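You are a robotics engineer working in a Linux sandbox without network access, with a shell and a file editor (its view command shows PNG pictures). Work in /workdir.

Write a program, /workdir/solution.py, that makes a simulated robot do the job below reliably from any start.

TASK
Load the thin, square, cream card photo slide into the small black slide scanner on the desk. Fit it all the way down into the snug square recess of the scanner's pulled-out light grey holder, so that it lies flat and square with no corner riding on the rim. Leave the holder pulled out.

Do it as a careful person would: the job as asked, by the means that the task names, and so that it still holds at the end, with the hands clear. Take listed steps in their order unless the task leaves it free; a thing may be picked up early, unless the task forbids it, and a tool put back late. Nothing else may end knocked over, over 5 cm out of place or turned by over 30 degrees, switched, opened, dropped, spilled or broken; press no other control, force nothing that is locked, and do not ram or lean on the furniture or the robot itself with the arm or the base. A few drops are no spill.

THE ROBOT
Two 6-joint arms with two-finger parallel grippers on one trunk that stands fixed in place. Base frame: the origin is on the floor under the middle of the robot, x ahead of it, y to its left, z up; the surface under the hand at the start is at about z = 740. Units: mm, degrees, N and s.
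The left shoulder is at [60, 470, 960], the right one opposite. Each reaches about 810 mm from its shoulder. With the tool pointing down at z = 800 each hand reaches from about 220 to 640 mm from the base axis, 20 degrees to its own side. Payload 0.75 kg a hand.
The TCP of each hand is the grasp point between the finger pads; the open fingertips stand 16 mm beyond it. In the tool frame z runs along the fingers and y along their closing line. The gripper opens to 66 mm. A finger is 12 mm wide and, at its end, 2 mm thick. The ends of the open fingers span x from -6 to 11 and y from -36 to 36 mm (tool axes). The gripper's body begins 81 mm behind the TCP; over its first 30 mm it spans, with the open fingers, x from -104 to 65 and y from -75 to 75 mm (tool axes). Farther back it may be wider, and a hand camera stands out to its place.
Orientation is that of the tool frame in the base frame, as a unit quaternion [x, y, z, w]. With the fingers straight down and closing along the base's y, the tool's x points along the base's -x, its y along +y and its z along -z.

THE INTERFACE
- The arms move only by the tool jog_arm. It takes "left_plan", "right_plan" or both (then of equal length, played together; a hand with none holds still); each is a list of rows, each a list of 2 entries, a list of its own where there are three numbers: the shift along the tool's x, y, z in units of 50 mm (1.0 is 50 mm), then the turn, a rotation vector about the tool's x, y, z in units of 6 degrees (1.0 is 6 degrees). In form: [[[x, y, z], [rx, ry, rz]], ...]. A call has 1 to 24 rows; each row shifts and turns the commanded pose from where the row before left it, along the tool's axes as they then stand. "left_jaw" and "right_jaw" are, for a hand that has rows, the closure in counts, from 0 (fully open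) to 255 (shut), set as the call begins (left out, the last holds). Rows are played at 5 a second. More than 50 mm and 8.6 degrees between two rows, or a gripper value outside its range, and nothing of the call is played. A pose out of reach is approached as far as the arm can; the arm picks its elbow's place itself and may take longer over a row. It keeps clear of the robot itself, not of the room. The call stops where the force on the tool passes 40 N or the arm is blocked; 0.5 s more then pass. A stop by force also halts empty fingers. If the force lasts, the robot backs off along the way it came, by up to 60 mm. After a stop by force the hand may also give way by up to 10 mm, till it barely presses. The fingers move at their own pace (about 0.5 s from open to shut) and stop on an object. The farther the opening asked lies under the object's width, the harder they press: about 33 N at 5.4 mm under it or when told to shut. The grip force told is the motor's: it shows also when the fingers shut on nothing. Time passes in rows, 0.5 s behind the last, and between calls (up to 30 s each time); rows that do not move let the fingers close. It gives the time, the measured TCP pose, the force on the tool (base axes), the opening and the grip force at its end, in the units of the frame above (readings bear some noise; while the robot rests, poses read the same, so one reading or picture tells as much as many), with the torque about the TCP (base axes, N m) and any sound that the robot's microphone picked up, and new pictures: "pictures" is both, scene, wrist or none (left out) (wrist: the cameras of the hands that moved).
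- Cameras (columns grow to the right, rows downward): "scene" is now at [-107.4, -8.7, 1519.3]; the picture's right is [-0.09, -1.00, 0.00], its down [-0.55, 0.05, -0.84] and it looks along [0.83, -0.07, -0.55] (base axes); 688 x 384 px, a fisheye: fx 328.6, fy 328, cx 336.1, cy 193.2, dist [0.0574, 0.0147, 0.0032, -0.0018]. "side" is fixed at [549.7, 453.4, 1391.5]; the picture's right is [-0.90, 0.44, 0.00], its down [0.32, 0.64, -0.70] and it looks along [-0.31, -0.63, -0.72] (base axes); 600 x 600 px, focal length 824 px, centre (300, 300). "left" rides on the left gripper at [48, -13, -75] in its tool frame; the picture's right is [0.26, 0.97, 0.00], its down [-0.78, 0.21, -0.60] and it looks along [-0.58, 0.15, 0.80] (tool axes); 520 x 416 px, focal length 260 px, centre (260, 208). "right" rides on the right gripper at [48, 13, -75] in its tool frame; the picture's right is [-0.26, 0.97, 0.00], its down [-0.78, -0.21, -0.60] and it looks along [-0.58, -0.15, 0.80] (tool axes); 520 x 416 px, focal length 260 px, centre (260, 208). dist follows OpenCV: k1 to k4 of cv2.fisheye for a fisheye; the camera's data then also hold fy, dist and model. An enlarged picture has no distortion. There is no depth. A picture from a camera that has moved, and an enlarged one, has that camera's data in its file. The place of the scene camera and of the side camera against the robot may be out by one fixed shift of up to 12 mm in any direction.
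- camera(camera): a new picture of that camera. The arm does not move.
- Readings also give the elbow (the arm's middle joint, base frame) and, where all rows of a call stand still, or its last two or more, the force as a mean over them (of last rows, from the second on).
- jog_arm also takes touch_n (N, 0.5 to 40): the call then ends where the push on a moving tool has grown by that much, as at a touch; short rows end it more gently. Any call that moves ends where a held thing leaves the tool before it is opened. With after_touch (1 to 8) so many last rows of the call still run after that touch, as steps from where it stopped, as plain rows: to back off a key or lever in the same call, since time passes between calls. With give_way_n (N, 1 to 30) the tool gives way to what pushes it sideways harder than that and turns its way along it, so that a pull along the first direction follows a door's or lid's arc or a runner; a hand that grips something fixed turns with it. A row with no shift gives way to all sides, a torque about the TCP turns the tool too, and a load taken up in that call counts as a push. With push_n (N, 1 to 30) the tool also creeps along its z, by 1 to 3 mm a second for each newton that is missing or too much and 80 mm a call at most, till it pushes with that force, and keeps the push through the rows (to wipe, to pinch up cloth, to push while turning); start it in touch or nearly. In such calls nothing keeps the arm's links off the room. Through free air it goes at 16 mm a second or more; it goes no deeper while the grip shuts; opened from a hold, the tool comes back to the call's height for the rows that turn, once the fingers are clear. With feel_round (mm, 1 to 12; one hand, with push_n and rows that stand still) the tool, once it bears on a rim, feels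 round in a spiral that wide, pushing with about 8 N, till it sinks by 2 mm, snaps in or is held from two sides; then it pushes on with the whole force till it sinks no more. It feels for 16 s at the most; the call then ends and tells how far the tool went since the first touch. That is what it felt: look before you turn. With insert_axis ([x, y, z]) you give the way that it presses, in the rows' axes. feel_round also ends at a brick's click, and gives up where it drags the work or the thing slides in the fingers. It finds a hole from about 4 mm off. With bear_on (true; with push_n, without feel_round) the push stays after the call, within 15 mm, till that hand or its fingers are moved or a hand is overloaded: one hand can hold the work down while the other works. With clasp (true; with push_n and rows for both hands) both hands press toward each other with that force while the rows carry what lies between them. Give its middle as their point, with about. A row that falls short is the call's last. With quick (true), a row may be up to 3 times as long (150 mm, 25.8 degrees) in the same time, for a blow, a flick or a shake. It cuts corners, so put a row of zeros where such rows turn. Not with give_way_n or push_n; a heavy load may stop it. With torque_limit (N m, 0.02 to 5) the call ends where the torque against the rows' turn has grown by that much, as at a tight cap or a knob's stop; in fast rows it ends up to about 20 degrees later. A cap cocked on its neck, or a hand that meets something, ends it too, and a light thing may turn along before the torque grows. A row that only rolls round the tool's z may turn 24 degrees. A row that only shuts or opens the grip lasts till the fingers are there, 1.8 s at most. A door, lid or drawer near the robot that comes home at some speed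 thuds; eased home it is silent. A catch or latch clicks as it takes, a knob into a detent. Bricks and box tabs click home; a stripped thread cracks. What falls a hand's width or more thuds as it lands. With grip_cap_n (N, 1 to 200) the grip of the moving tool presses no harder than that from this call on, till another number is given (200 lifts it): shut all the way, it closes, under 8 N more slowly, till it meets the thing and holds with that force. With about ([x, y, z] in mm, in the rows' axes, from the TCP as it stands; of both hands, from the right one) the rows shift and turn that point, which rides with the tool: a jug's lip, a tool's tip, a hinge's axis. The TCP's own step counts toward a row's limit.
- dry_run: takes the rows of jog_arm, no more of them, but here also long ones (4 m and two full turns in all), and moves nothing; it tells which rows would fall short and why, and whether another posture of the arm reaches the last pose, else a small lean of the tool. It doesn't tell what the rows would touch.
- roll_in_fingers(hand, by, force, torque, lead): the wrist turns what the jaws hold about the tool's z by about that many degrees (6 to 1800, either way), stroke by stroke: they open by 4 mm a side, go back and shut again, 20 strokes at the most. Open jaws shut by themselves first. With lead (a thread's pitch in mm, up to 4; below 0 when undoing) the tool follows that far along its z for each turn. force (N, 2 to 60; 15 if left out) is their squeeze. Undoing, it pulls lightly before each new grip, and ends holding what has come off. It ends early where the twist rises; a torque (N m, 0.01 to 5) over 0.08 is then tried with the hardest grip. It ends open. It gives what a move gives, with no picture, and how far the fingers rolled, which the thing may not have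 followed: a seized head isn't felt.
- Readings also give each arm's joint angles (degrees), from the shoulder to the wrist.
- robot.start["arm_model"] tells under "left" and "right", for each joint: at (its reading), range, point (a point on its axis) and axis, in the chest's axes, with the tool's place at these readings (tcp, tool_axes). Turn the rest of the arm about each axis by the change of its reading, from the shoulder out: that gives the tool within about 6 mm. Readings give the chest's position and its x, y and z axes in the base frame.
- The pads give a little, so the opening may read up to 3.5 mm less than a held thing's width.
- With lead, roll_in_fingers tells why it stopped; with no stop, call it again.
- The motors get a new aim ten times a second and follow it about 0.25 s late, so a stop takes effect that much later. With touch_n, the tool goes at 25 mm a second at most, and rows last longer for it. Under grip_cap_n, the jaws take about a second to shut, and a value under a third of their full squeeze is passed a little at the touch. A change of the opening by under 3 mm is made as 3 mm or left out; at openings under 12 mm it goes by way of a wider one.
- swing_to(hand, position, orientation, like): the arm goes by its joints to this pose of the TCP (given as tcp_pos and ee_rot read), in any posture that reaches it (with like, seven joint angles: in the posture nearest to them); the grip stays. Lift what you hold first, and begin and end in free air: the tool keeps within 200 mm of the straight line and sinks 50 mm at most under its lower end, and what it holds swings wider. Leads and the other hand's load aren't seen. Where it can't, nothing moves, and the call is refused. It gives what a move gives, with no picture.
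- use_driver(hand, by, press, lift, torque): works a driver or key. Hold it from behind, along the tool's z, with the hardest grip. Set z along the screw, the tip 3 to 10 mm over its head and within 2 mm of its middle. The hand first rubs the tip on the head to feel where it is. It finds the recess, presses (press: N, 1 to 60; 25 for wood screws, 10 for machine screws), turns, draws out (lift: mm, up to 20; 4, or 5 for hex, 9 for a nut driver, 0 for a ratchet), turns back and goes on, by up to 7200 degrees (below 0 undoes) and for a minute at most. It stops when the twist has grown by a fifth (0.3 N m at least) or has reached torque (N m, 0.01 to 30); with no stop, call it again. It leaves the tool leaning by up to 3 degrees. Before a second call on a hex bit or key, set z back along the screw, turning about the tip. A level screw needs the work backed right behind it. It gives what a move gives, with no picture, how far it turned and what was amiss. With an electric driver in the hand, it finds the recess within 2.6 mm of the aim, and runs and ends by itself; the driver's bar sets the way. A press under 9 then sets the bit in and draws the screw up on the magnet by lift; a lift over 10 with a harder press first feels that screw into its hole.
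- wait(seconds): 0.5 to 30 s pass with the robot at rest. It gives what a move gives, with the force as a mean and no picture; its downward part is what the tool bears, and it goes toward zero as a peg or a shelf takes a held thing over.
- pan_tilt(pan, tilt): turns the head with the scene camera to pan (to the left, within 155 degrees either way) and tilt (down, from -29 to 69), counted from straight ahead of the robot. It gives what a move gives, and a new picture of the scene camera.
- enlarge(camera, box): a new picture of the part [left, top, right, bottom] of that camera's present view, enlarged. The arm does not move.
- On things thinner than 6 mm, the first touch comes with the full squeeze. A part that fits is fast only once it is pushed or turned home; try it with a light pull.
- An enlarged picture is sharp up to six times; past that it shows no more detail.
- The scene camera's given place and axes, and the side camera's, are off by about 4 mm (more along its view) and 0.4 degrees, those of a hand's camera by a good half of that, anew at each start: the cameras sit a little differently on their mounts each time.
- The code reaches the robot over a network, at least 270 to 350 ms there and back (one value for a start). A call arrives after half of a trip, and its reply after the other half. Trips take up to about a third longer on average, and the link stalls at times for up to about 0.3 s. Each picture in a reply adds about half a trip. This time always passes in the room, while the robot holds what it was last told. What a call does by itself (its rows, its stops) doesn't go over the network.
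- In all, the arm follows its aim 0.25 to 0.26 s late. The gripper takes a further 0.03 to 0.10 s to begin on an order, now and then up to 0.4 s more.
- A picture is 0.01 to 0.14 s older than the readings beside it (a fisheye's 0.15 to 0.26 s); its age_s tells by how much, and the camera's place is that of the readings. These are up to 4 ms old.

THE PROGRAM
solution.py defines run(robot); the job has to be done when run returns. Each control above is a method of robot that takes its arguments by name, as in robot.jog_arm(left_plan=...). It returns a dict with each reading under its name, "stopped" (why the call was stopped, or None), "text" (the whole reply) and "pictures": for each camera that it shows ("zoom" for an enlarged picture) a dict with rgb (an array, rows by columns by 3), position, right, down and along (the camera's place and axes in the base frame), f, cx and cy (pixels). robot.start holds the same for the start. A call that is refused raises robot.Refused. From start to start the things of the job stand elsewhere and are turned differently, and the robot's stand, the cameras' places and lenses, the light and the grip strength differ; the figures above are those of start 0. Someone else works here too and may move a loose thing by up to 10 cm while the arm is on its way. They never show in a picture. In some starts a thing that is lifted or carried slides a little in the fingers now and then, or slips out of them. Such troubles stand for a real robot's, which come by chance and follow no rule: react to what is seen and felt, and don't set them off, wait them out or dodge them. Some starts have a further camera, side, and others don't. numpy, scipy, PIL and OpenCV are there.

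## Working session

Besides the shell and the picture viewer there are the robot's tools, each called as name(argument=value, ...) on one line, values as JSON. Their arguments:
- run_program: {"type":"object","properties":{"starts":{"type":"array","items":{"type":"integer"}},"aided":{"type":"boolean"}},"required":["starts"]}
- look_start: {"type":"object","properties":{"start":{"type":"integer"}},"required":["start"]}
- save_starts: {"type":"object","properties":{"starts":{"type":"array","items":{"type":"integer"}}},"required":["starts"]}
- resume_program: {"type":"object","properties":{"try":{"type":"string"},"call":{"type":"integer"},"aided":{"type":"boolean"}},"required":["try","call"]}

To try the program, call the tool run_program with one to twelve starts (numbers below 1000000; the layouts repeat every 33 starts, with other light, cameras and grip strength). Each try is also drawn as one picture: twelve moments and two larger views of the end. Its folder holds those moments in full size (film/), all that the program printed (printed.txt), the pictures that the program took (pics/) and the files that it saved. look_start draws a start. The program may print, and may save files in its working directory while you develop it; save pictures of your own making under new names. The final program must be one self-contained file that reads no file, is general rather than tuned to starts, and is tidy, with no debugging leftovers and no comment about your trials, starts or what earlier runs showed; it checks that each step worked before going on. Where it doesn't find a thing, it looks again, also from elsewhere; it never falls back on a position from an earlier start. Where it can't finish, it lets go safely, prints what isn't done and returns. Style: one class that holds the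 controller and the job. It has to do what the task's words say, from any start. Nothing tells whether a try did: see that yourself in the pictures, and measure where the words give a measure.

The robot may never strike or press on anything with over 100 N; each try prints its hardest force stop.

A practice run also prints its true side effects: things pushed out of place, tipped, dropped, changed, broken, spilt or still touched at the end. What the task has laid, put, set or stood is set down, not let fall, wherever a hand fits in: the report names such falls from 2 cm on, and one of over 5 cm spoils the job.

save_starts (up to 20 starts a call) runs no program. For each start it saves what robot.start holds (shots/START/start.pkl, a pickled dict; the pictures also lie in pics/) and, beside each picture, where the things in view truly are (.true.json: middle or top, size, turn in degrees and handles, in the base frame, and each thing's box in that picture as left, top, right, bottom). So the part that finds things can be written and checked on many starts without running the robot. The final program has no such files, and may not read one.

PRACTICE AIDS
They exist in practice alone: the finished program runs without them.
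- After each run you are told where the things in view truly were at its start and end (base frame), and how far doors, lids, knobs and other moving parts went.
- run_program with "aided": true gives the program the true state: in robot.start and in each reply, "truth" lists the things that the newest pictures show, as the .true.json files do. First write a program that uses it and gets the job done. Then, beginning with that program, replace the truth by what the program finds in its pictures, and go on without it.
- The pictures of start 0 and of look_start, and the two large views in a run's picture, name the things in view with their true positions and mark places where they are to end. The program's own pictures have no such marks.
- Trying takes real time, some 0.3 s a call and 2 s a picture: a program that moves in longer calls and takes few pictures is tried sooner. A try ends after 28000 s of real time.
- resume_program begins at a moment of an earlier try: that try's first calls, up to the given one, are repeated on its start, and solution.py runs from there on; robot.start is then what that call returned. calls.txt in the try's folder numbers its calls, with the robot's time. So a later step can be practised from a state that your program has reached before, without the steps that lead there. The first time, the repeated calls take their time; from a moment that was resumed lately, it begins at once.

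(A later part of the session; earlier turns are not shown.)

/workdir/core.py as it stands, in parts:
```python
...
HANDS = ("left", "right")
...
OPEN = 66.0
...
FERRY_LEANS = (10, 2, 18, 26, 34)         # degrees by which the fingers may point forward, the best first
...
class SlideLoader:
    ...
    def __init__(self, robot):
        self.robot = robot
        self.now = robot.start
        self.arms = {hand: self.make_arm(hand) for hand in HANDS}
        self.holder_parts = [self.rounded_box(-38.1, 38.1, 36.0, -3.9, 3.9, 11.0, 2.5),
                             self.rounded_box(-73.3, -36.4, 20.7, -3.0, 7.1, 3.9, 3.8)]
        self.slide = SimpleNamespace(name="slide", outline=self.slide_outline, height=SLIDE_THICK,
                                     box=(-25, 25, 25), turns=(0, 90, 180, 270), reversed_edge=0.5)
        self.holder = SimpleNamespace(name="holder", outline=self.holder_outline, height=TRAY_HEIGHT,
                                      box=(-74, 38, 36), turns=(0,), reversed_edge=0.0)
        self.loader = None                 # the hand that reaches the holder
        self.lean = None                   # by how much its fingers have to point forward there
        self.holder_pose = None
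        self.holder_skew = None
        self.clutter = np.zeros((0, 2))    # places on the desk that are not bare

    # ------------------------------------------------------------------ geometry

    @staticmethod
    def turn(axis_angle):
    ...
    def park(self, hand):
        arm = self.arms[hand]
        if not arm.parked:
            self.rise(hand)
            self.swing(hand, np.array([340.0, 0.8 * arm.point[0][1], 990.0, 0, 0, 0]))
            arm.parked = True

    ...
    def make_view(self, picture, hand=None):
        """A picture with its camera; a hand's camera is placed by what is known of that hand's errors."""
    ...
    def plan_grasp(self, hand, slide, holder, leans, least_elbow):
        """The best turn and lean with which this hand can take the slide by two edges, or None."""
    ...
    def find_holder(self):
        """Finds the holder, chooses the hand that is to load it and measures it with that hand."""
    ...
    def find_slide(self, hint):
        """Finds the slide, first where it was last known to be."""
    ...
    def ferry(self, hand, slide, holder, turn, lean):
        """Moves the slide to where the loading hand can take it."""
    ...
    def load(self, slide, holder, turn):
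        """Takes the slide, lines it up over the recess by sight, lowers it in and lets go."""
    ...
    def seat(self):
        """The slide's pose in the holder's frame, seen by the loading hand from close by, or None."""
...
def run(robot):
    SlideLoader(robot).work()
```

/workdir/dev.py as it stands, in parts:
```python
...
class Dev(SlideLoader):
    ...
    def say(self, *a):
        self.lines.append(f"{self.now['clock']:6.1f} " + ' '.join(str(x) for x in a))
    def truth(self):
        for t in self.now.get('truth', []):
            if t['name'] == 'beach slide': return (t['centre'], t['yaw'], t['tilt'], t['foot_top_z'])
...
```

```bash
cd /workdir && sed -n 420,910p core.py
```

```text
            if seen.sum() < 15:
                return SimpleNamespace(pose=pose, seen=0.0, support=0.0, by_channel=(0.0, 0.0))
            points, normals, channels, weights, across = (a[seen] for a in (points, normals, channels, weights, across))
            along = 1.5 * normals[:, None, ::-1] * [1, -1]
            profile = np.choose(channels[:, None], [np.mean([self.sample(image, across + k * along) for k in (-1, 0, 1)], 0)
                                                    for image in view.channels])
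            rise = 4 * gaussian_filter1d(profile, 3.0, axis=1, order=1, mode="nearest")
            rise = np.maximum(rise, -reversed_edge * (channels[:, None] == GREY) * rise)
            best = (rise * np.exp(-0.5 * (offsets / width) ** 2)).argmax(axis=1)
            rows = np.arange(len(best))
            edges, trust = across[rows, best], np.clip((rise[rows, best] - 1.0) / 2.0, 0.0, 1.0)

            def misses(at):
                return np.sum((self.project(view, self.place(at, points)) - edges) * normals, axis=1)

            slopes = np.transpose([(misses(pose + 0.01 * e) - misses(pose)) / 0.01 for e in np.eye(6)])
            for cutoff in np.geomspace(max(width / 2, noise), max(width / 5, noise), 5):
                miss, cutoffs = misses(pose), cutoff / np.sqrt(weights)
                weight = trust / (1 + (miss / cutoffs) ** 2) ** 2 / (3 * cutoffs) ** 2
                pose -= np.linalg.solve(slopes.T * weight @ slopes + np.diag(spread ** -2.0),
                                        slopes.T * weight @ miss + (pose - guess) / spread ** 2)
        good = (np.abs(misses(pose)) < 2 * noise / np.sqrt(weights)) & (trust > 0.4)
        return SimpleNamespace(pose=pose, seen=seen.mean(), support=good.mean(), edges=edges, good=good,
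                               by_channel=[good[channels == c].sum() / max(np.sum(channels == c), 1) for c in (GREY, WARM)])

    def from_above(self, view, image, z, middle, half, cell):
        """An image of a view redrawn on a level plane, and where that plane is in sight."""
        steps = np.arange(-half, half + 1) * cell
        x, y = np.meshgrid(middle[0] + steps, middle[1] + steps)
        pixels = self.project(view, np.stack([x, y, np.full_like(x, z)], -1)).astype(np.float32)
        scale = view.focal[0] / np.linalg.norm(np.r_[middle[:2], z] - view.position)
        smooth = cv2.GaussianBlur(image, (0, 0), max(0.4 * cell * scale, 0.3))
        flat = cv2.remap(smooth, pixels[..., 0], pixels[..., 1], cv2.INTER_LINEAR, borderMode=cv2.BORDER_REPLICATE)
        return flat, cv2.erode(self.visible(view, pixels).astype(np.uint8), np.ones((3, 3))) > 0

    def match(self, view, thing, middle, radius, yaws, cell, count=1):
        """Scores and flat poses, within a radius of a point, at which an outline best lies on a view's edges."""
        inner, half = int(radius / cell), int((radius + 85) / cell)
        slopes = []
        for image, faint in zip(view.channels, (2.0, 1.0)):
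            flat, seen = self.from_above(view, image, middle[2], middle, half, cell)
            slope = np.stack(np.gradient(cv2.GaussianBlur(flat, (0, 0), 1.0))[::-1], -1)
            slopes.append(slope * (seen / (np.linalg.norm(slope, axis=-1) + faint))[..., None])
        agreement = {}
        for sector in range(24):
            way = np.array([np.cos(sector * np.pi / 12), np.sin(sector * np.pi / 12)], np.float32)
            for channel, slope in enumerate(slopes):
                lead = slope @ way
                agreement[channel, sector] = np.maximum(lead, -0.5 * thing.reversed_edge * lead) if channel == GREY else lead
        above = SimpleNamespace(position=np.array([0, 0, 2000.0]), axes=DOWN @ np.diag([-1.0, -1, 1]), dist=None,
                                focal=2000.0, centre=np.zeros(2))
        points, normals, channels, _ = (a[::2] for a in thing.outline(above, np.zeros(6)))
        bearings = np.degrees(np.arctan2(-normals[:, 1], normals[:, 0]))
        scores = []
        for yaw in yaws:
            corners = np.round(points @ self.turn([0, 0, np.radians(yaw)]).T / cell).astype(int) + half - inner
            sectors = np.round((bearings + yaw) / 15).astype(int) % 24
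            scores.append(sum(agreement[channel, sector][row:row + 2 * inner + 1, column:column + 2 * inner + 1]
                              for (column, row, _), channel, sector in zip(corners, channels, sectors)))
        best_yaw, score = np.argmax(scores, axis=0), np.max(scores, axis=0) / len(points)
        found = []
        for _ in range(count):
            row, column = np.unravel_index(score.argmax(), score.shape)
            spot = middle[:2] + (np.array([column, row]) - inner) * cell
            found.append((score[row, column], np.r_[spot, middle[2], self.wrap(yaws[best_yaw[row, column]]), 0, 0]))
            cv2.circle(score, (int(column), int(row)), int(min(25, radius / 3) / cell), -1.0, -1)
        return found

    def spot(self, view, thing, middle, radius):
        """Places where a thing may be in a wide view, however it is turned, each with a score."""
        found = []
        for score, guess in self.match(view, thing, np.r_[middle[:2], DESK_Z + thing.height], radius,
                                       np.arange(0, 360, 6), 3.0, count=3):
            if score > 0.35:
                result = self.fit(view, thing.outline, guess, [15, 15, 15, 8, 3, 3], (6.0, 4.0, 2.5, 1.5))
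                if result.seen > 0.45 and result.support > 0.6:
                    found.append((score * result.support, result.pose))
        return sorted(found, key=lambda entry: -entry[0])

    def locate(self, view, thing, guess, slack, tilt, least_seen=0.4):
        """The fit of a thing that is expected within a slack (mm) and a tilt (degrees) of a guess, or None."""
        yaws = np.add.outer(thing.turns, guess[3] + np.arange(-15, 16, 3)).ravel()
        spread = [10, 10, min(slack, 15), 10, tilt, tilt]
        results = []
        for _, start in self.match(view, thing, guess[:3], slack, yaws, 1.5, count=2) + [(0, guess)]:
            result = self.fit(view, thing.outline, start, spread, reversed_edge=thing.reversed_edge)
            if result.support < 0.85:
                again = self.fit(view, thing.outline, start, spread, (8.0, 5.0, 3.5, 2.0, 1.2, 0.9), thing.reversed_edge)
                result = max(result, again, key=lambda r: r.support * r.seen)
            if result.seen > least_seen and result.support > 0.6:
                results.append(result)
                if result.support > 0.85:
                    break
        return max(results, key=lambda r: r.support, default=None)

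    def footprint(self, thing, pose, margin):
        x0, x1, half_y = thing.box
        return self.place(pose, [[x, y, 0] for x in (x0 - margin, x1 + margin) for y in (-half_y - margin, half_y + margin)])

    def level(self, view, pose):
        """Corrects the hand's skew by a thing that is known to lie level, and gives that thing's true pose."""
        fix = self.turn(np.cross(self.axes(pose)[:, 2], [0, 0, 1.0]))
        self.arms[view.hand].skew = fix @ self.arms[view.hand].skew
        wrist = view.tool[0]
        view.position, view.axes = wrist + fix @ (view.position - wrist), fix @ view.axes
        view.pose = self.hand_pose(view.hand, view.tool)
        return self.as_pose(wrist + fix @ (pose[:3] - wrist), fix @ self.axes(pose)) * [1, 1, 1, 1, 0, 0]

    def measure(self, hand, thing, guess, slack, tilt):
        """The pose of a thing that lies level, from an enlarged view, or None."""
        view = self.close_up(hand, self.footprint(thing, guess, slack))
        result = self.locate(view, thing, guess, slack, tilt)
        return None if result is None else self.level(view, result.pose)

    def calibrate(self, hand):
        """Finds where the hand's camera sits against the open fingertips, unless that is known."""
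        arm = self.arms[hand]
        if arm.calibrated or self.now[hand + "_grip_width"] < OPEN - 2:
            return
        view = self.close_up(hand, self.place(self.hand_pose(hand), [[x, y, 0] for x in (-16, 16) for y in (-48, 48)]))
        view.hidden[:] = 0
        points, normals, _, _ = self.fingers_outline(view, view.pose)
        shifts = np.mgrid[-7.5:7.6:0.75, -7.5:7.6:0.75, -7.5:7.6:1.5].reshape(3, -1).T
        pixels = self.project(view, self.place(view.pose, points) + shifts[:, None])
        image, step = np.log(view.channels[GREY] + 10), 0.008 * view.focal[0] * normals
        contrast = np.minimum(self.sample(image, pixels + step) - self.sample(image, pixels - step), 0.4)
        guess = view.pose + np.r_[shifts[contrast.mean(axis=1).argmax()], 0, 0, 0]
        result = self.fit(view, self.fingers_outline, guess, [3, 3, 3, 1e-3, 1e-3, 1e-3], (1.5, 1.0, 0.7))
        if result.support > 0.75:
            arm.mount = arm.mount - (result.pose - view.pose)[:3] @ self.axes(view.pose) @ DOWN
            arm.calibrated = True

    def note_clutter(self, view, slide):
        """Notes where, around the slide, a view shows something more colourful than the bare desk."""
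        half, cell = 70, 5.0
        flat, seen = self.from_above(view, view.rgb.astype(np.float32), DESK_Z + 7, slide, half, cell)
        tint = flat / (flat.sum(axis=2, keepdims=True) + 60)
        tint -= tint.mean(axis=2, keepdims=True)
        rows, columns = np.nonzero(seen & (np.linalg.norm(tint - np.median(tint[seen], axis=0), axis=2) > 0.15))
        places = slide[:2] + (np.stack([columns, rows], 1) - half) * cell
        self.clutter = places[np.linalg.norm(places - slide[:2], axis=1) > 32]

    # ------------------------------------------------------------------ planning

    def above(self, thing, lean, back=0.0, lift=0.0, turn=0.0, short=0.0):
        """The hand's pose over a thing: short of it, lifted, turned, leaning and drawn back along the fingers."""
        pose = self.compose(thing, np.array([-short, 0, lift, turn, -lean, 0]))
        return self.compose(pose, np.array([0, 0, back, 0, 0, 0]))

    def reach(self, hand, *poses):
        """How far the elbow stays bent at the worst of these poses; 0 if one is out of reach."""
        angles = [self.joints_for(hand, pose) for pose in poses]
        return min(0.0 if a is None or abs(a[5]) > 160 else a[2] for a in angles)

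    def hand_points(self, opening):
        """Points on the parts of the hand that could meet something, in the hand's frame."""
        fingers = [np.linspace(*self.finger_corners(side, opening, 80.0).reshape(2, 4, 3), 17).reshape(-1, 3)
                   for side in (-1, 1)]
        plates = [np.mgrid[x0:x1:10j, -half:half:12j, z:z:1j].reshape(3, -1).T
                  for x0, x1, half, z in ((-30, 35, 75, 92), (30, 108, 35, 97), (-62, -30, 28, 78))]
        return np.vstack(fingers + plates)

    def clearance(self, points, holder, boxes=(SCANNER_BOX, *HOLDER_BOXES)):
        """The least distance of these points from the scanner and its holder."""
        local = (points - holder[:3]) @ self.axes(holder)
        return min(np.linalg.norm(local - np.clip(local, *box), axis=-1).min() for box in boxes)

    def clutter_distance(self, points):
        if not len(self.clutter):
            return np.inf
        return np.linalg.norm(self.clutter[:, None] - np.atleast_2d(points)[:, :2], axis=-1).min()

    def plan_grasp(self, hand, slide, holder, leans, least_elbow):
        """The best turn and lean with which this hand can take the slide by two edges, or None."""
        body, options = self.hand_points(OPEN), []
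        tips = body[body[:, 2] < 16]
        for turn in self.slide.turns:
            yaw = abs(self.wrap(slide[3] + turn))
            for lean in leans if yaw < 140 else ():
                poses = [self.above(slide, lean, back, -SLIDE_THICK, turn) for back in (0, 10, 20, 35, 50, 75, 100)]
                room = min(min(self.clearance(self.place(pose, body), holder) for pose in poses),
                           self.clutter_distance(self.place(poses[0], tips)))
                elbow = self.reach(hand, poses[0], poses[-1]) if room > 5 else 0
                if elbow > least_elbow:
                    cost = yaw / 45 + abs(lean - leans[0]) / 8 + max(0, 55 - elbow) / 6 + max(0, 22 - room) / 3
                    options.append((cost, turn, lean))
        return min(options)[1:] if options else None

    def plan_loading(self, hand, holder, least_elbow):
        """The least lean with which this hand reaches into the recess, or None."""
        for lean in range(12, 37, 3):
            if self.reach(hand, self.above(holder, lean), self.above(holder, lean, lift=20)) > least_elbow:
                return lean
        return None

    def plan_staging(self, hand, slide, holder, lean):
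        """A bare spot between the slide and the holder where this hand can lay it for the loading hand."""
        spots = [self.compose(holder, np.array([x, y, 0, 0, 0, 0.0]))
                 for x in range(-220, -59, 20) for y in range(-200, 201, 20)]
        spots.sort(key=lambda spot: np.linalg.norm((spot - slide)[:2]) + 1.2 * np.linalg.norm((spot - holder)[:2]))
        for spot in spots:
            spot[2] = slide[2]
            lay, take = (self.above(spot, angle, lift=-SLIDE_THICK) for angle in (lean, self.lean))
            if (self.clearance(self.place(take, self.hand_points(OPEN)), holder) > 30
                    and self.clutter_distance(spot) > 75 and spot[0] > 240
                    and self.reach(self.loader, take) > 58 and self.reach(hand, lay) > 48):
                return spot
        raise RuntimeError("there is no spot that both hands reach")

    def vantage(self, hand, place, yaw=None):
        """A high pose from which this hand's camera looks at a place, or None."""
        out = place[:2] - self.arms[hand].point[0][:2]
        heading = np.degrees(np.arctan2(out[1], out[0]))
        for angle in ([] if yaw is None else [yaw]) + [heading / 2, heading]:
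            for lean in (8, 16, 24, 32):
                pose = self.above(np.r_[place[:2], DESK_Z, angle, 0, 0], lean, (TRAVEL_Z - DESK_Z) / np.cos(np.radians(lean)))
                if self.reach(hand, pose) > 36:
                    return pose
        return None

    # ------------------------------------------------------------------ searching

    def survey(self, with_start):
        """Yields ever more views of the desk: those of the start, of the head, and of the hands from many places."""
        if with_start:
            yield self.start_views
        for hand in HANDS:
            self.park(hand)
        self.now = self.robot.pan_tilt(pan=0, tilt=52)
        scene = self.make_view(self.now["pictures"]["scene"])
        views = [scene]
        for y in (-170, 230):
            corners = self.project(scene, [[x, y + side, DESK_Z] for x in (180, 700) for side in (-260, 260)])
            box = np.clip([corners.min(axis=0), corners.max(axis=0)], 0, scene.hidden.shape[::-1])
            views.append(self.make_view(self.robot.enlarge(camera="scene", box=box.astype(int).ravel().tolist())["pictures"]["zoom"]))
        yield views
        for x in (240.0, 400.0):
            for hand, ys in (("right", (-20, -180, -340)), ("left", (120, 280, 440))):
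                for y in ys:
                    pose = np.array([x, y, 940.0, 0, 0, 0])
                    if self.reach(hand, pose) > 25:
                        self.travel(hand, pose)
                        yield [self.wide_view(hand)]

    def candidates(self, thing, with_start):
        """Yields places where a thing seems to be, the likeliest of each round of views first."""
        for views in self.survey(with_start):
            found = [entry for view in views for entry in self.spot(view, thing, np.array([420.0, 50.0]), 500)]
            tried = []
            for _, pose in sorted(found, key=lambda entry: -entry[0]):
                if len(tried) < 3 and all(np.linalg.norm((pose - other)[:2]) > 70 for other in tried):
                    tried.append(pose)
                    yield pose

    def find_holder(self):
        """Finds the holder, chooses the hand that is to load it and measures it with that hand."""
        for guess in self.candidates(self.holder, with_start=self.holder_pose is None):
            guess = guess * [1, 1, 0, 1, 0, 0] + [0, 0, DESK_Z + TRAY_HEIGHT, 0, 0, 0]
            plans = [(self.plan_loading(hand, guess, 30), np.linalg.norm(guess[:3] - self.arms[hand].point[0]), hand)
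                     for hand in HANDS]
            plans = sorted(plan for plan in plans if plan[0] is not None)
            if plans and self.visit_holder(plans[0][2], guess, plans[0][0]):
                return
        raise RuntimeError("the scanner's holder was not found")

    def visit_holder(self, hand, guess, lean):
        pose = self.above(guess, lean + 3, back=150, short=25)
        if not self.reach(hand, pose):
            return False
        self.travel(hand, pose)
        self.calibrate(hand)
        sightings = self.spot(self.wide_view(hand), self.holder, guess, 130)
        holder = self.measure(hand, self.holder, sightings[0][1], 15, 5.0) if sightings else None
        for back in (80, 35):
            lean = None if holder is None else self.plan_loading(hand, holder, 38)
            if lean is None:
                return False
            self.move(hand, self.above(holder, lean, back, short=35), pace=15.0)
            self.calibrate(hand)
            holder = self.measure(hand, self.holder, holder, 15, 3.0)
        if holder is None:
            return False
        self.loader, self.lean = hand, self.plan_loading(hand, holder, 38) or lean
        self.holder_pose, self.holder_skew = holder, self.arms[hand].skew
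        return True

    def choose_hand(self, slide):
        """The hand that is to take the slide, and its grasp as far as it can be planned yet."""
        plan = self.plan_grasp(self.loader, slide, self.holder_pose, [self.lean], 46)
        if plan:
            return self.loader, plan
        hands = sorted(HANDS, key=lambda hand: np.linalg.norm(slide[:3] - self.arms[hand].point[0]))
        for hand in hands:
            plan = self.plan_grasp(hand, slide, self.holder_pose, FERRY_LEANS, 33)
            if plan:
                return hand, plan
        return hands[0], None

    def visit_slide(self, guess, hand=None):
        """Looks at a place from above.  Gives the hand, and the slide and the holder as it sees them, or None."""
        guess = guess * [1, 1, 0, 1, 0, 0] + [0, 0, DESK_Z + SLIDE_THICK, 0, 0, 0]
        chosen, plan = self.choose_hand(guess)
        hand = hand or chosen
        pose = self.vantage(hand, guess, self.wrap(guess[3] + plan[0]) if plan and hand == chosen else None)
        if pose is None:
            return None
        self.travel(hand, pose)
        self.calibrate(hand)
        view = self.wide_view(hand)
        for _, sighting in self.spot(view, self.slide, guess, 150)[:2]:
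            self.note_clutter(view, sighting)
            holders = [pose for _, pose in self.spot(view, self.holder, self.holder_pose, 60)
                       if abs(self.wrap(pose[3] - self.holder_pose[3])) < 15]
            slide = self.measure(hand, self.slide, sighting, 15, 5.0)
            if slide is not None:
                if not holders:
                    return hand, slide, self.holder_pose
                flat = np.array([1, 1, 0, 1, 0, 0])
                offset = self.relative(sighting * flat, holders[0] * flat) + [0, 0, TRAY_HEIGHT - SLIDE_THICK, 0, 0, 0]
                offset = self.compose(np.r_[0, 0, 0, 90 * round((sighting[3] - slide[3]) / 90), 0, 0], offset)
                return hand, slide, self.compose(slide, offset)
        return None

    def find_slide(self, hint):
        """Finds the slide, first where it was last known to be."""
        seen = None if hint is None else self.visit_slide(hint)
        guesses = self.candidates(self.slide, with_start=hint is None)
        while seen is None:
            guess = next(guesses, None)
            if guess is None:
                raise RuntimeError("the slide was not found")
            seen = self.visit_slide(guess)
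        return seen

    # ------------------------------------------------------------------ handling

    def pick(self, hand, slide, holder, turn, lean):
        """Closes in on the slide by sight, sets the fingertips on the desk beside it and pinches its edges."""
        arm = self.arms[hand]
        yaw = slide[3] + turn
        high = self.hand_pose(hand)
        high[3:] = self.above(slide, lean, turn=turn)[3:]
        high[:2] = self.above(slide, lean, 100, turn=turn)[:2]
        way = [high] if self.reach(hand, high) > 25 else []
        for back in (95, 45, 16):
            self.move(hand, *way, self.above(slide, lean, back, -SLIDE_THICK, turn), pace=min(25.0, back / 2))
            self.calibrate(hand)
            way, seen = [], self.measure(hand, self.slide, slide, 20 if back > 50 else 12, 3.0 if back > 50 else 1.5)
            if seen is None:
                raise RuntimeError("the slide is no longer where it was")
            slide, turn = seen, 90 * round((yaw - seen[3]) / 90)
            self.hint = slide
        if not arm.calibrated:
            raise RuntimeError(f"the {hand} fingertips could not be made out")
        self.touch_down(hand, self.above(slide, lean, lift=-2.5, turn=turn), 8.0)
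        arm.held = self.relative(self.hand_pose(hand), slide) * [1, 0, 1, 1, 1, 1]
        self.set_jaw(hand, 0, rest=10)
        if not self.grips_slide(hand):
            raise RuntimeError("the fingers did not close on the slide's edges")
        pose = self.hand_pose(hand) + [0, 0, 8, 0, 0, 0]
        self.move(hand, pose, pace=4.0)
        if self.clearance(self.footprint(self.slide, slide, 0) + [0, 0, 22], holder, HOLDER_BOXES) < 25:
            side = np.sign(self.relative(holder, slide)[1])
            self.move(hand, pose + np.r_[self.axes(holder) @ [-10, 25 * side, 0], 0, 0, 0], pace=8.0)
        self.check_grip(hand)
        return slide

    def check_grip(self, hand, view=None):
        """Makes sure that the slide is in the fingers and measures how it sits there."""
        arm = self.arms[hand]
        if not self.grips_slide(hand):
            raise RuntimeError("the slide has slipped out of the fingers")
        view = view or self.close_up(hand, self.footprint(self.slide, self.compose(self.hand_pose(hand), arm.held), 10))
        guess = self.compose(view.pose, arm.held)
        result = self.locate(view, self.slide, guess, 12, 6.0)
        if result is None:
            raise RuntimeError("the slide cannot be made out in the fingers")
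        arm.held = self.relative(view.pose, result.pose)
        self.hide(view, self.footprint(self.slide, result.pose, 2.5))

    def holding(self, hand, target):
        """The hand's pose that puts the held slide square on a target pose."""
        held = self.arms[hand].held
        square = self.compose(held, np.array([0, 0, 0, -90.0 * round(held[3] / 90), 0, 0]))
        return self.compose(target, self.relative(square, np.zeros(6)))

    def carry(self, hand, target, holder):
        """Carries the slide low over the desk to a pose, round the scanner if that is in the way."""
        start, end = self.hand_pose(hand), self.holding(hand, target)
        start[2] += target[2] - self.compose(start, self.arms[hand].held)[2]
        body = np.vstack([self.hand_points(2 * SLIDE_HALF), self.footprint(self.slide, self.arms[hand].held, 0)])
        for detour in (0, 40, 80, 120):
            middle = (start + end) / 2 - np.r_[self.axes(holder)[:, 0] * detour, 0, 0, 0]
            path = np.vstack([np.linspace(start, middle, 8), np.linspace(middle, end, 8)])[2:]
            room = min(self.clearance(self.place(pose, body), holder, [SCANNER_BOX]) for pose in path)
            if room > min(15, self.clearance(self.place(path[-1], body), holder, [SCANNER_BOX]) - 1):
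                break
        self.move(hand, start, middle, end, pace=16.0)

    def ferry(self, hand, slide, holder, turn, lean):
        """Moves the slide to where the loading hand can take it."""
        spot = self.plan_staging(hand, slide, holder, lean)
        spot[2] = self.pick(hand, slide, holder, turn, lean)[2]
        self.hint = spot
        self.carry(hand, spot + [0, 0, 22, 0, 0, 0], holder)
        self.check_grip(hand)
        self.touch_down(hand, self.holding(hand, spot + [0, 0, 5, 0, 0, 0]), 25.0)
        self.let_go(hand, OPEN)

    def let_go(self, hand, opening):
        self.set_jaw(hand, opening)
        self.arms[hand].held = None
        pose = self.hand_pose(hand)
        self.move(hand, pose + [0, 0, 22, 0, 0, 0], pace=5.0)
        if opening < OPEN:
            self.set_jaw(hand, OPEN)

    def sight_recess(self, hand, slack):
        """Measures the slide in the fingers and the holder below it in one view."""
        slide = self.compose(self.hand_pose(hand), self.arms[hand].held)
        view = self.close_up(hand, np.vstack([self.footprint(self.slide, slide, 6),
                                              self.footprint(self.holder, self.holder_pose, 6)]))
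        self.check_grip(hand, view)
        result = self.locate(view, self.holder, self.holder_pose, slack, 0.7, least_seen=0.15)
        if result is None:
            raise RuntimeError("the holder is not where it was")
        self.holder_pose = self.level(view, result.pose)
        return self.relative(self.holder_pose, self.compose(view.pose, self.arms[hand].held))

    def load(self, slide, holder, turn):
        """Takes the slide, lines it up over the recess by sight, lowers it in and lets go."""
        hand = self.loader
        self.pick(hand, slide, holder, turn, self.lean)

        def over(short, z):
            return self.compose(self.holder_pose, np.array([-short, 0, z + SLIDE_THICK, 0, 0, 0]))

        self.arms[hand].skew = self.holder_skew
        self.carry(hand, over(45, TAB_Z + 9), holder)
        self.sight_recess(hand, 20)
        for _ in range(6):
            self.move(hand, self.holding(hand, over(0, TAB_Z + 3)), pace=8.0)
            off = self.sight_recess(hand, 6)
            if abs(off[0]) < 2.0 and abs(off[1]) < 1.2 and abs(self.wrap(off[3], 90)) < 1.5:
                break
        else:
            if abs(off[0]) > 4.0 or abs(off[1]) > 2.2 or abs(self.wrap(off[3], 90)) > 3.0:
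                raise RuntimeError("the slide could not be lined up with the recess")
        self.hint = self.holder_pose
        self.lower_in(hand, over)

    def lower_in(self, hand, over):
        self.move(hand, self.holding(hand, over(0, FLOOR_Z + 2)), pace=3.0, free=False)
        self.sight_recess(hand, 4)
        self.let_go(hand, 2 * SLIDE_HALF + 3.5)

    def seat(self):
        """The slide's pose in the holder's frame, seen by the loading hand from close by, or None."""
        hand = self.loader
        self.move(hand, self.above(self.holder_pose, self.lean, 40, short=10), pace=12.0)
        view = self.close_up(hand, self.footprint(self.holder, self.holder_pose, 10))
        holder = self.locate(view, self.holder, self.holder_pose, 12, 0.7)
        if holder is None:
            return None
        self.holder_pose = self.level(view, holder.pose)
        slide = self.locate(view, self.slide, self.holder_pose + [0, 0, FLOOR_Z + SLIDE_THICK, 0, 0, 0], 20, 3.0)
        return None if slide is None else self.relative(self.holder_pose, slide.pose)

    # ------------------------------------------------------------------ the job

    def work(self):
        self.start_views = [self.make_view(picture, name if name in HANDS else None)
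                            for name, picture in self.robot.start["pictures"].items()]
        self.hint = None
        self.find_holder()
        for _ in range(4):
            hand, slide, holder = self.find_slide(self.hint)
            self.hint = slide
            plan = self.plan_grasp(hand, slide, holder, [self.lean], 38) if hand == self.loader else None
            if plan:
                self.load(slide, holder, plan[0])
                print("seat", self.seat())
                break
            self.ferry(hand, slide, holder, *self.plan_grasp(hand, slide, holder, FERRY_LEANS, 30))
        for hand in HANDS:
            self.park(hand)


def run(robot):
    SlideLoader(robot).work()
```

```bash
cd /workdir && cat dev.py exp.py build.sh showlog.py; ls runs
```

```text
import pickle, traceback
np.set_printoptions(precision=1, suppress=True, linewidth=200)
class Dev(SlideLoader):
    log = []; lines = []
    def say(self, *a):
        self.lines.append(f"{self.now['clock']:6.1f} " + ' '.join(str(x) for x in a))
    def truth(self):
        for t in self.now.get('truth', []):
            if t['name'] == 'beach slide': return (t['centre'], t['yaw'], t['tilt'], t['foot_top_z'])
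    def keep(self, v, tag):
        import inspect
        v.entry = dict(kind='view', tag=tag + ' ' + '<'.join(f.function for f in inspect.stack()[2:5] if f.function not in ('measure',)), fits=[], calls=[],
                       view=SimpleNamespace(**{k: (x.copy() if hasattr(x, 'copy') else x) for k, x in vars(v).items() if k != 'channels'}), truth=self.now.get('truth'))
        v.entry['view'].hidden = v.hidden; v.index = len(self.log)
        self.log.append(v.entry); return v
    def close_up(self, hand, points): return self.keep(super().close_up(hand, points), hand[0])
    def wide_view(self, hand): return self.keep(super().wide_view(hand), hand[0] + ' wide')
    def locate(self, view, thing, guess, slack, tilt, **k):
        hidden = view.hidden.copy(); cam = (view.position.copy(), view.axes.copy())
        r = super().locate(view, thing, guess, slack, tilt, **k)
        if hasattr(view, 'entry'):
            view.entry['calls'].append(dict(name=thing.name, guess=guess.copy(), slack=slack, tilt=tilt, k=k, hidden=np.packbits(hidden), cam=cam, pose=None if r is None else r.pose.copy()))
            if r: view.entry['fits'].append((r.edges, r.good))
        self.say(f" [{getattr(view,'index','')}] locate", thing.name, None if r is None else f"{r.pose} d{r.pose-guess} seen {r.seen:.2f} sup {r.by_channel[0]:.2f} {r.by_channel[1]:.2f} hand {self.relative(r.pose, view.pose)}")
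        return r
    def spot(self, view, thing, middle, radius):
        r = super().spot(view, thing, middle, radius)
        self.say(f" [{getattr(view,'index','')}] spot", thing.name, view.hand, [f"{s:.2f} {p[:4]}" for s, p in r]); return r
    def level(self, view, pose):
        r = super().level(view, pose); self.lines[-1] += f' skew {np.degrees(self.rotvec(self.arms[view.hand].skew))[:2]}'; return r
    def calibrate(self, hand):
        was = self.arms[hand].calibrated; super().calibrate(hand)
        if not was: self.say('calibrate', hand, self.arms[hand].calibrated, self.arms[hand].mount)
    def move(self, hand, *poses, **k):
        super().move(hand, *poses, **k)
        self.say('move', hand[0], poses[-1], 'err', self.hand_pose(hand) - poses[-1], 'elbow %.0f' % self.now[hand + '_joint angles'][3])
    def play(self, hand, targets, rest=2, **o):
        try: super().play(hand, targets, rest, **o)
        finally:
            if self.now['stopped'] or 'sound' in self.now['text'] or 'heard' in self.now['text']: self.say('STOP/SOUND', self.now['stopped'], [l for l in self.now['text'].split('\n') if not l.startswith(('left', 'right', 'chest', 'head', 'clock'))])
    def swing(self, hand, pose):
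        super().swing(hand, pose); self.say('swing', hand[0], pose, self.now['stopped'] or '')
    def touch_down(self, hand, pose, deepest):
        super().touch_down(hand, pose, deepest); self.say('touch', self.hand_pose(hand) - pose, self.now[hand + '_mean force'])
    def set_jaw(self, hand, opening, **k):
        super().set_jaw(hand, opening, **k); self.say('jaw', opening, self.now[hand + '_grip_width'], self.now[hand + '_gripper_force'], self.truth())
    def plan_grasp(self, hand, *a):
        r = super().plan_grasp(hand, *a); self.say('plan_grasp', hand, a[2:], r); return r
    def sight_recess(self, hand, slack):
        r = super().sight_recess(hand, slack); self.say('OFF', r, 'F', self.now[hand + '_mean force'], self.truth()); return r
    def seat(self, *a):
        r = super().seat(*a); self.say('SEAT', r, self.truth()); return r
EXPERIMENT

def run(robot):
    d = Dev(robot)
    try: d.work()
    except Exception: d.say(traceback.format_exc()); print(traceback.format_exc()[-300:])
    pickle.dump(d.log, open('log.pkl', 'wb')); open('trace.txt', 'w').write('\n'.join(d.lines) + '\n')
    def lower_in(self, hand, over):
        for z in (5, 3, 1, -1, -3):
            self.move(hand, self.holding(hand, over(0, FLOOR_Z + z)), pace=3.0, free=False)
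            self.sight_recess(hand, 4)
        self.let_go(hand, 2 * SLIDE_HALF + 3.5)
#!/bin/bash
cd /workdir
python3 - "$1" <<'P'
import sys
e=open(sys.argv[1]).read() if sys.argv[1] else ''
open('solution.py','w').write(open('core.py').read()+open('dev.py').read().replace('EXPERIMENT\n',e))
P
import pickle,sys,numpy as np,cv2
from PIL import Image,ImageDraw
L=[e for e in pickle.load(open(sys.argv[1]+'/log.pkl','rb')) if e['kind']=='view']
idx=[int(a) for a in sys.argv[2].split(',')] if len(sys.argv)>2 and sys.argv[2]!='all' else range(len(L))
cols=int(sys.argv[3]) if len(sys.argv)>3 else 3; sc=float(sys.argv[4]) if len(sys.argv)>4 else 1
w,h=int(520*sc),int(416*sc)
W=Image.new('RGB',(w*cols,h*((len(idx)+cols-1)//cols)))
for k,i in enumerate(idx):
    e=L[i]; v=e['view']; im=v.rgb.copy()
    cs,_=cv2.findContours(v.hidden,cv2.RETR_LIST,cv2.CHAIN_APPROX_SIMPLE); cv2.drawContours(im,cs,-1,(0,0,255),1)
    for u,good in e.get('fits',[]):
        for p,g in zip(u,good): cv2.circle(im,(int(round(p[0])),int(round(p[1]))),1,(0,255,0) if g else (255,0,0),-1)
    im=Image.fromarray(im).resize((w,h),Image.LANCZOS); ImageDraw.Draw(im).text((3,3),f"{i} {e['tag']}",fill=(255,255,0))
    W.paste(im,((k%cols)*w,(k//cols)*h))
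W.save('pics/a.png'); print(len(L),[e['tag'] for e in L])
002_start1
004_start0
005_start0
006_start0
007_start0
007_start12
007_start13
007_start16
007_start20
007_start35
008_start0
```

run_program(starts=[0], aided=true)

```text
start 0: the program ran to its end; ended at 35 s after 22 calls; force stops 0; side effects: none; picture: runs/009_start0/film.png
truly, at the start (base frame, mm): beach slide middle [343.0, -118.0, 741.0], turned 150.0 degrees; slide scanner holder well top [480.0, 100.0, 762.0], turned -90.0 degrees; slide scanner power button middle [570.0, 130.0, 851.0], slid to -0.0 (shut 0.0, open 3.0); slide scanner scan button middle [570.0, 70.0, 851.0], slid to -0.0 (shut 0.0, open 3.0); slide scanner holder middle [462.0, 100.0, 764.0], slid to 85.0 (shut 0.0, open 85.0); wireless memory key middle [430.0, 218.0, 747.0], turned -90.0 degrees; slide scanner middle [575.0, 100.0, 795.0], turned -90.0 degrees
truly, at the end (base frame, mm): beach slide middle [347.0, -191.0, 741.0], turned 160.0 degrees; slide scanner holder well top [480.0, 100.0, 762.0], turned -90.0 degrees; slide scanner holder middle [462.0, 100.0, 764.0], slid to 85.0 (shut 0.0, open 85.0); slide scanner scan button middle [570.0, 70.0, 851.0], slid to -0.0 (shut 0.0, open 3.0); wireless memory key middle [430.0, 218.0, 747.0], turned -90.0 degrees; slide scanner middle [575.0, 100.0, 795.0], turned -90.0 degrees; slide scanner power button middle [570.0, 130.0, 851.0], slid to -0.0 (shut 0.0, open 3.0)
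truly, parts that move: slide scanner power button slides from 0 (shut) to 3 (open) mm: -0 at the start, -0 to -0 on the way, -0 at the end; slide scanner scan button slides from 0 (shut) to 3 (open) mm: -0 at the start, -0 to -0 on the way, -0 at the end; slide scanner holder slides from 0 (shut) to 85 (open) mm: 85 at the start, 85 to 85 on the way, 85 at the end
lution.py", line 822, in ferry
    spot[2] = self.pick(hand, slide, holder, turn, lean)[2]
              ~~~~~~~~~^^^^^^^^^^^^^^^^^^^^^^^^^^^^^^^^^
  File "solution.py", line 769, in pick
    raise RuntimeError("the slide is no longer where it was")
RuntimeError: the slide is no longer where it was
```

```bash
cd /workdir && cat runs/009_start0/trace.txt | cut -c1-220; python3 showlog.py runs/009_start0 all 4 0.6
```

```text
   0.0  [] spot holder None ['0.91 [498.8 106.1 758.9   0.6]', '0.66 [ 783.8 -212.4  758.7  105.4]', '0.51 [ 790.7 -244.5  758.3  -90.8]']
   0.0  [] spot holder right ['0.30 [ 770.9 -310.   763.4  117.7]']
   0.0  [] spot holder left ['0.73 [470.7  75.  758.5   1.1]']
   0.0  [] spot holder None ['0.82 [483.2  91.3 764.1  -0.7]']
   6.3 swing r [ 340.  -375.9  990.     0.     0.     0. ] 
   7.8 swing l [435.  105.4 907.9   0.6 -15.    0. ] 
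   7.8 calibrate left False [ 46.9 -11.7 -74.2]
   7.8  [1] spot holder left ['0.69 [474.7  85.5 757.8   1.6]', '0.35 [498.   86.  758.    1.5]']
   7.8  [2] locate holder [474.6  85.6 757.4   1.7  -1.8  -4. ] d[-0.1  0.1 -0.4  0.1 -0.1 -1.3] seen 0.77 sup 1.00 0.00 hand [-36.3  10.2 149.9  -2.3 -12.6   4.4] skew [3.9 1.9]
  12.1 move l [417.5  95.4 833.4   1.6 -12.    0. ] err [-2.1 -0.1 -0.6  0.4  0.1 -0.2] elbow 86
  12.1 calibrate left True [ 47.2 -11.7 -76.2]
  12.1  [4] locate holder [474.3  99.7 759.    2.5   2.6  -0. ] d[ 5.2  2.8  3.8  0.9  2.6 -0. ] seen 1.00 sup 0.98 0.00 hand [-61.9  -1.8  71.   -0.6 -14.5  -0.1] skew [ 4.  -0.7]
  15.1 move l [436.   98.  795.9   2.5 -12.    0. ] err [-0.8 -0.1 -1.1 -0.1 -0.   0.1] elbow 82
  15.1  [5] locate holder [479.2  99.2 763.    2.8  -0.4  -0. ] d[ 0.9 -0.6  1.4  0.2 -0.4 -0. ] seen 1.00 sup 0.95 0.00 hand [-43.2   0.4  32.3  -0.3 -11.6   0. ] skew [ 4.  -0.3]
  15.1  [] spot slide None ['0.78 [ 354.1 -114.5  743.1  -30.3]', '0.41 [462.6 104.  743.4  87. ]']
  15.1  [] spot slide right ['0.89 [ 366.  -127.1  732.7  -27.1]']
  15.1  [] spot slide left []
  15.1  [] spot slide None ['0.89 [ 346.8 -126.1  748.3  -29.7]']
  15.1 plan_grasp left ([12], 46) None
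  15.1 plan_grasp right ((10, 2, 18, 26, 34), 33) (0, 10)
  22.9 swing l [340.  376.1 990.    0.    0.    0. ] 
  24.8 swing r [ 327.3 -114.9  900.   -29.7   -8.    -0. ] 
  24.8 calibrate right True [ 51.2  11.7 -78.2]
  24.8  [7] spot slide right ['0.90 [ 356.7 -113.1  747.   -26.4]']
  24.8  [7] spot holder right []
  24.8  [8] locate slide [ 357.4 -113.3  744.7  -26.3   -4.5    0.3] d[ 0.6 -0.2 -2.3  0.1 -2.   0.3] seen 1.00 sup 1.00 1.00 hand [-15.5 -19.5 150.9  -3.2  -3.4  -1.8] skew [1.7 4.1]
  24.8 plan_grasp right ((10, 2, 18, 26, 34), 30) (0, 10)
  29.2 move r [ 330.7 -100.9  833.8  -26.3  -10.     0. ] err [ 1.9 -1.   0.7 -0.1  0.   0.1] elbow 93
  29.2  [9] locate slide [ 343.4 -104.4  744.   -25.5    0.1    0.4] d[-2.   3.8  0.9  0.8  0.1  0.4] seen 1.00 sup 1.00 1.00 hand [-11.8  -1.9  89.9  -0.9 -10.2  -0.3] skew [1.3 4.1]
  31.7 move r [ 336.3 -101.8  785.5  -25.5  -10.     0. ] err [-2.3  0.7  0.7 -0.5  0.1 -0. ] elbow 95
  31.7  [10] locate slide [ 341.6 -104.7  743.3  -25.     0.3    0. ] d[-1.8  0.5 -0.7  0.4  0.3  0. ] seen 1.00 sup 0.99 1.00 hand [ -9.3  -0.6  41.5  -0.9 -10.2  -0.1] skew [1.2 3.9]
  34.4 move r [ 339.3 -103.6  756.3  -25.   -10.     0. ] err [ 1.1 -0.7 -1.3  0.5 -0.3  0. ] elbow 95
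  34.4  [11] locate slide None
  34.4 Traceback (most recent call last):
  File "solution.py", line 972, in run
    try: d.work()
         ~~~~~~^^
  File "solution.py", line 903, in work
    self.ferry(hand, slide, holder, *self.plan_grasp(hand, slide, holder, FERRY_LEANS, 30))
    ~~~~~~~~~~^^^^^^^^^^^^^^^^^^^^^^^^^^^^^^^^^^^^^^^^^^^^^^^^^^^^^^^^^^^^^^^^^^^^^^^^^^^^^
  File "solution.py", line 822, in ferry
    spot[2] = self.pick(hand, slide, holder, turn, lean)[2]
              ~~~~~~~~~^^^^^^^^^^^^^^^^^^^^^^^^^^^^^^^^^
  File "solution.py", line 769, in pick
    raise RuntimeError("the slide is no longer where it was")
RuntimeError: the slide is no longer where it was

12 ['l calibrate<calibrate<visit_holder', 'l wide visit_holder<find_holder<work', 'l visit_holder<find_holder', 'l calibrate<calibrate<visit_holder', 'l visit_holder<find_holder', 'l visit_holder<find_holder', 'r calibrate<calibrate<visit_slide', 'r wide visit_slide<find_slide<work', 'r visit_slide<find_slide', 'r pick<ferry', 'r pick<ferry', 'r pick<ferry']
```

View /workdir/pics/a.png

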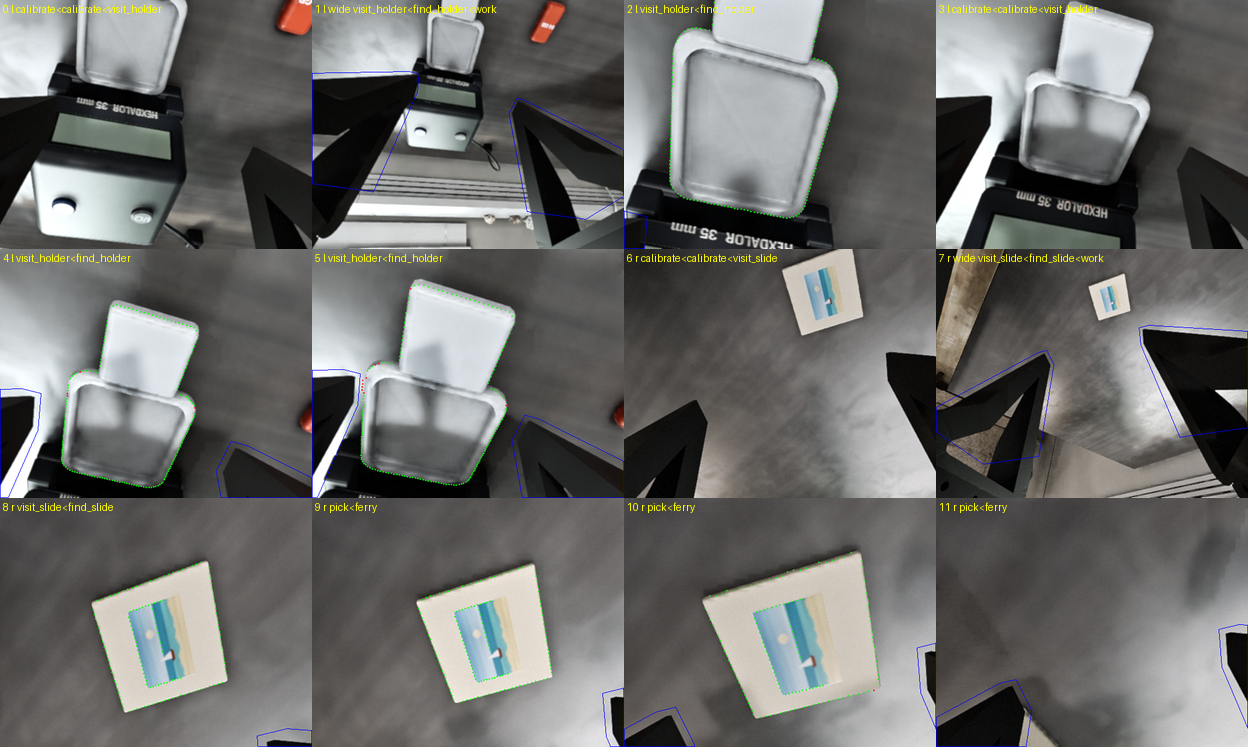

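```bash
cd /workdir && python3 - <<'P'
s=open('core.py').read()
i=s.index("    def work(self):")
j=s.index("def run(robot):")
s=s[:i]+'''    def step(self):
        """Takes the job one step on from what is seen now; tells whether it is done."""
        if self.loader is None:
            self.find_holder()
        hand, slide, holder = self.find_slide(self.hint)
        self.hint = slide
        plan = self.plan_grasp(hand, slide, holder, [self.lean], 38) if hand == self.loader else None
        if plan:
            self.load(slide, holder, plan[0])
            print("seat", self.seat())
            return True
        self.ferry(hand, slide, holder, *self.plan_grasp(hand, slide, holder, FERRY_LEANS, 30))
        return False

    def work(self):
        for _ in range(6):
            try:
                if self.step():
                    break
            except (RuntimeError, self.robot.Refused) as trouble:
                self.recover(trouble)
        for hand in HANDS:
            self.park(hand)

    def recover(self, trouble):
        print(trouble)
        for hand in HANDS:
            if self.now[hand + "_grip_width"] < OPEN - 2:
                raise trouble


'''+s[j:]
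s=s.replace('''        self.clutter = np.zeros((0, 2))    # places on the desk that are not bare
''','''        self.clutter = np.zeros((0, 2))    # places on the desk that are not bare
        self.hint = None                   # where the slide was last known to be
        self.start_views = [self.make_view(picture, name if name in HANDS else None)
                            for name, picture in robot.start["pictures"].items()]
''')
open('core.py','w').write(s)
d=open('dev.py').read()
d=d.replace("EXPERIMENT\n","    def recover(self, trouble):\n        self.say('TROUBLE', trouble, self.truth()); super().recover(trouble)\nEXPERIMENT\n")
open('dev.py','w').write(d)
P
./build.sh exp.py
```

```text
(no output)
```

run_program(starts=[0], aided=true)

```text
start 0: the program ran to its end; ended at 43 s after 23 calls; force stops 0; side effects: none; picture: runs/010_start0/film.png
truly, at the start (base frame, mm): beach slide middle [343.0, -118.0, 741.0], turned 150.0 degrees; slide scanner holder well top [480.0, 100.0, 762.0], turned -90.0 degrees; slide scanner power button middle [570.0, 130.0, 851.0], slid to -0.0 (shut 0.0, open 3.0); slide scanner scan button middle [570.0, 70.0, 851.0], slid to -0.0 (shut 0.0, open 3.0); slide scanner holder middle [462.0, 100.0, 764.0], slid to 85.0 (shut 0.0, open 85.0); wireless memory key middle [430.0, 218.0, 747.0], turned -90.0 degrees; slide scanner middle [575.0, 100.0, 795.0], turned -90.0 degrees
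truly, at the end (base frame, mm): beach slide middle [343.0, -118.0, 741.0], turned 150.0 degrees; slide scanner holder well top [480.0, 100.0, 762.0], turned -90.0 degrees; slide scanner holder middle [462.0, 100.0, 764.0], slid to 85.0 (shut 0.0, open 85.0); slide scanner scan button middle [570.0, 70.0, 851.0], slid to -0.0 (shut 0.0, open 3.0); wireless memory key middle [430.0, 218.0, 747.0], turned -90.0 degrees; slide scanner middle [575.0, 100.0, 795.0], turned -90.0 degrees; slide scanner power button middle [570.0, 130.0, 851.0], slid to -0.0 (shut 0.0, open 3.0)
truly, parts that move: slide scanner power button slides from 0 (shut) to 3 (open) mm: -0 at the start, -0 to -0 on the way, -0 at the end; slide scanner scan button slides from 0 (shut) to 3 (open) mm: -0 at the start, -0 to -0 on the way, -0 at the end; slide scanner holder slides from 0 (shut) to 85 (open) mm: 85 at the start, 85 to 85 on the way, 85 at the end
the fingers did not close on the slide's edges
in ferry
    spot[2] = self.pick(hand, slide, holder, turn, lean)[2]
              ~~~~~~~~~^^^^^^^^^^^^^^^^^^^^^^^^^^^^^^^^^
  File "solution.py", line 781, in pick
    raise RuntimeError("the fingers did not close on the slide's edges")
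RuntimeError: the fingers did not close on the slide's edges
```

```bash
cd /workdir && cat runs/010_start0/trace.txt | cut -c1-220 | tail -n +20 | head -30; cat runs/010_start0/calls.txt | tail -8 | cut -c1-400; python3 showlog.py runs/010_start0 9,10,11 3 0.8
```

```text
  21.4 swing l [340.  376.1 990.    0.    0.    0. ] 
  23.3 swing r [ 327.3 -114.9  900.   -29.7   -8.    -0. ] 
  23.3 calibrate right True [ 51.2  11.7 -78.2]
  23.3  [6] spot slide right ['0.90 [ 356.8 -113.2  746.8  -26.3]']
  23.3  [6] spot holder right []
  23.3  [7] locate slide [ 357.3 -113.3  744.8  -26.3   -4.5    0.3] d[ 0.5 -0.2 -2.   0.1 -2.1  0.4] seen 1.00 sup 1.00 1.00 hand [-14.9 -19.4 151.2  -3.   -3.5  -1.7] skew [1.7 4.1]
  23.3 plan_grasp right ((10, 2, 18, 26, 34), 30) (0, 10)
  27.7 move r [ 330.4 -101.2  834.   -26.3  -10.     0. ] err [ 1.8 -0.1  0.5 -0.4  0.2  0.1] elbow 93
  27.7  [8] locate slide [ 343.4 -104.7  744.2  -25.5    0.1    0.3] d[-1.8  3.8  1.   0.8  0.1  0.3] seen 1.00 sup 1.00 1.00 hand [-12.2  -1.5  89.9  -1.1 -10.   -0.2] skew [1.4 4.2]
  30.1 move r [ 336.3 -101.9  785.7  -25.5  -10.    -0. ] err [-1.9 -0.7  0.1 -0.1  0.1 -0. ] elbow 95
  30.1  [9] locate slide [ 341.6 -104.5  743.5  -25.     0.3   -0. ] d[-1.8  0.7 -0.7  0.4  0.3 -0. ] seen 1.00 sup 0.99 1.00 hand [ -8.4  -1.4  41.9  -0.6 -10.2  -0.1] skew [1.3 3.9]
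  32.7 move r [ 339.4 -103.4  756.5  -25.   -10.    -0. ] err [ 1.   0.3 -0.6  0.1 -0.1 -0.2] elbow 95
  32.7  [10] locate slide [ 341.  -104.7  743.4  -24.6    0.1    0.2] d[-0.9 -0.1 -0.1  0.5  0.1  0.2] seen 1.00 sup 0.99 1.00 hand [ -2.3   1.4  11.8  -0.4 -10.3  -0.3] skew [1.  3.8]
  35.4 move r [ 341.  -104.9  740.9  -24.6  -10.    -0. ] err [ 2.   2.   1.9  0.  -0.2  0.2] elbow 95
  35.4 touch [ 2.   2.   1.9  0.  -0.2  0.2] [2.13, 5.25, 7.1]
  43.0 jaw 0 59.4 4.9 ([343.0, -118.0, 741.0], 150.0, 0, [740.0, 743.0])
  43.0 TROUBLE the fingers did not close on the slide's edges ([343.0, -118.0, 741.0], 150.0, 0, [740.0, 743.0])
  43.0 Traceback (most recent call last):
  File "solution.py", line 990, in run
    try: d.work()
         ~~~~~~^^
  File "solution.py", line 913, in work
    self.recover(trouble)
    ~~~~~~~~~~~~^^^^^^^^^
  File "solution.py", line 981, in recover
    self.say('TROUBLE', trouble, self.truth()); super().recover(trouble)
                                                ~~~~~~~~~~~~~~~^^^^^^^^^
  File "solution.py", line 921, in recover
    raise trouble
  File "solution.py", line 910, in work
16 27.7 s jog_arm
17 28.0 s enlarge
18 30.1 s jog_arm
19 30.4 s enlarge
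20 32.7 s jog_arm
21 33.0 s enlarge
22 35.4 s jog_arm
23 43.0 s jog_armTraceback (most recent call last):
  File "/workdir/showlog.py", line 9, in <module>
    e=L[i]; v=e['view']; im=v.rgb.copy()
      ~^^^
IndexError: list index out of range
```

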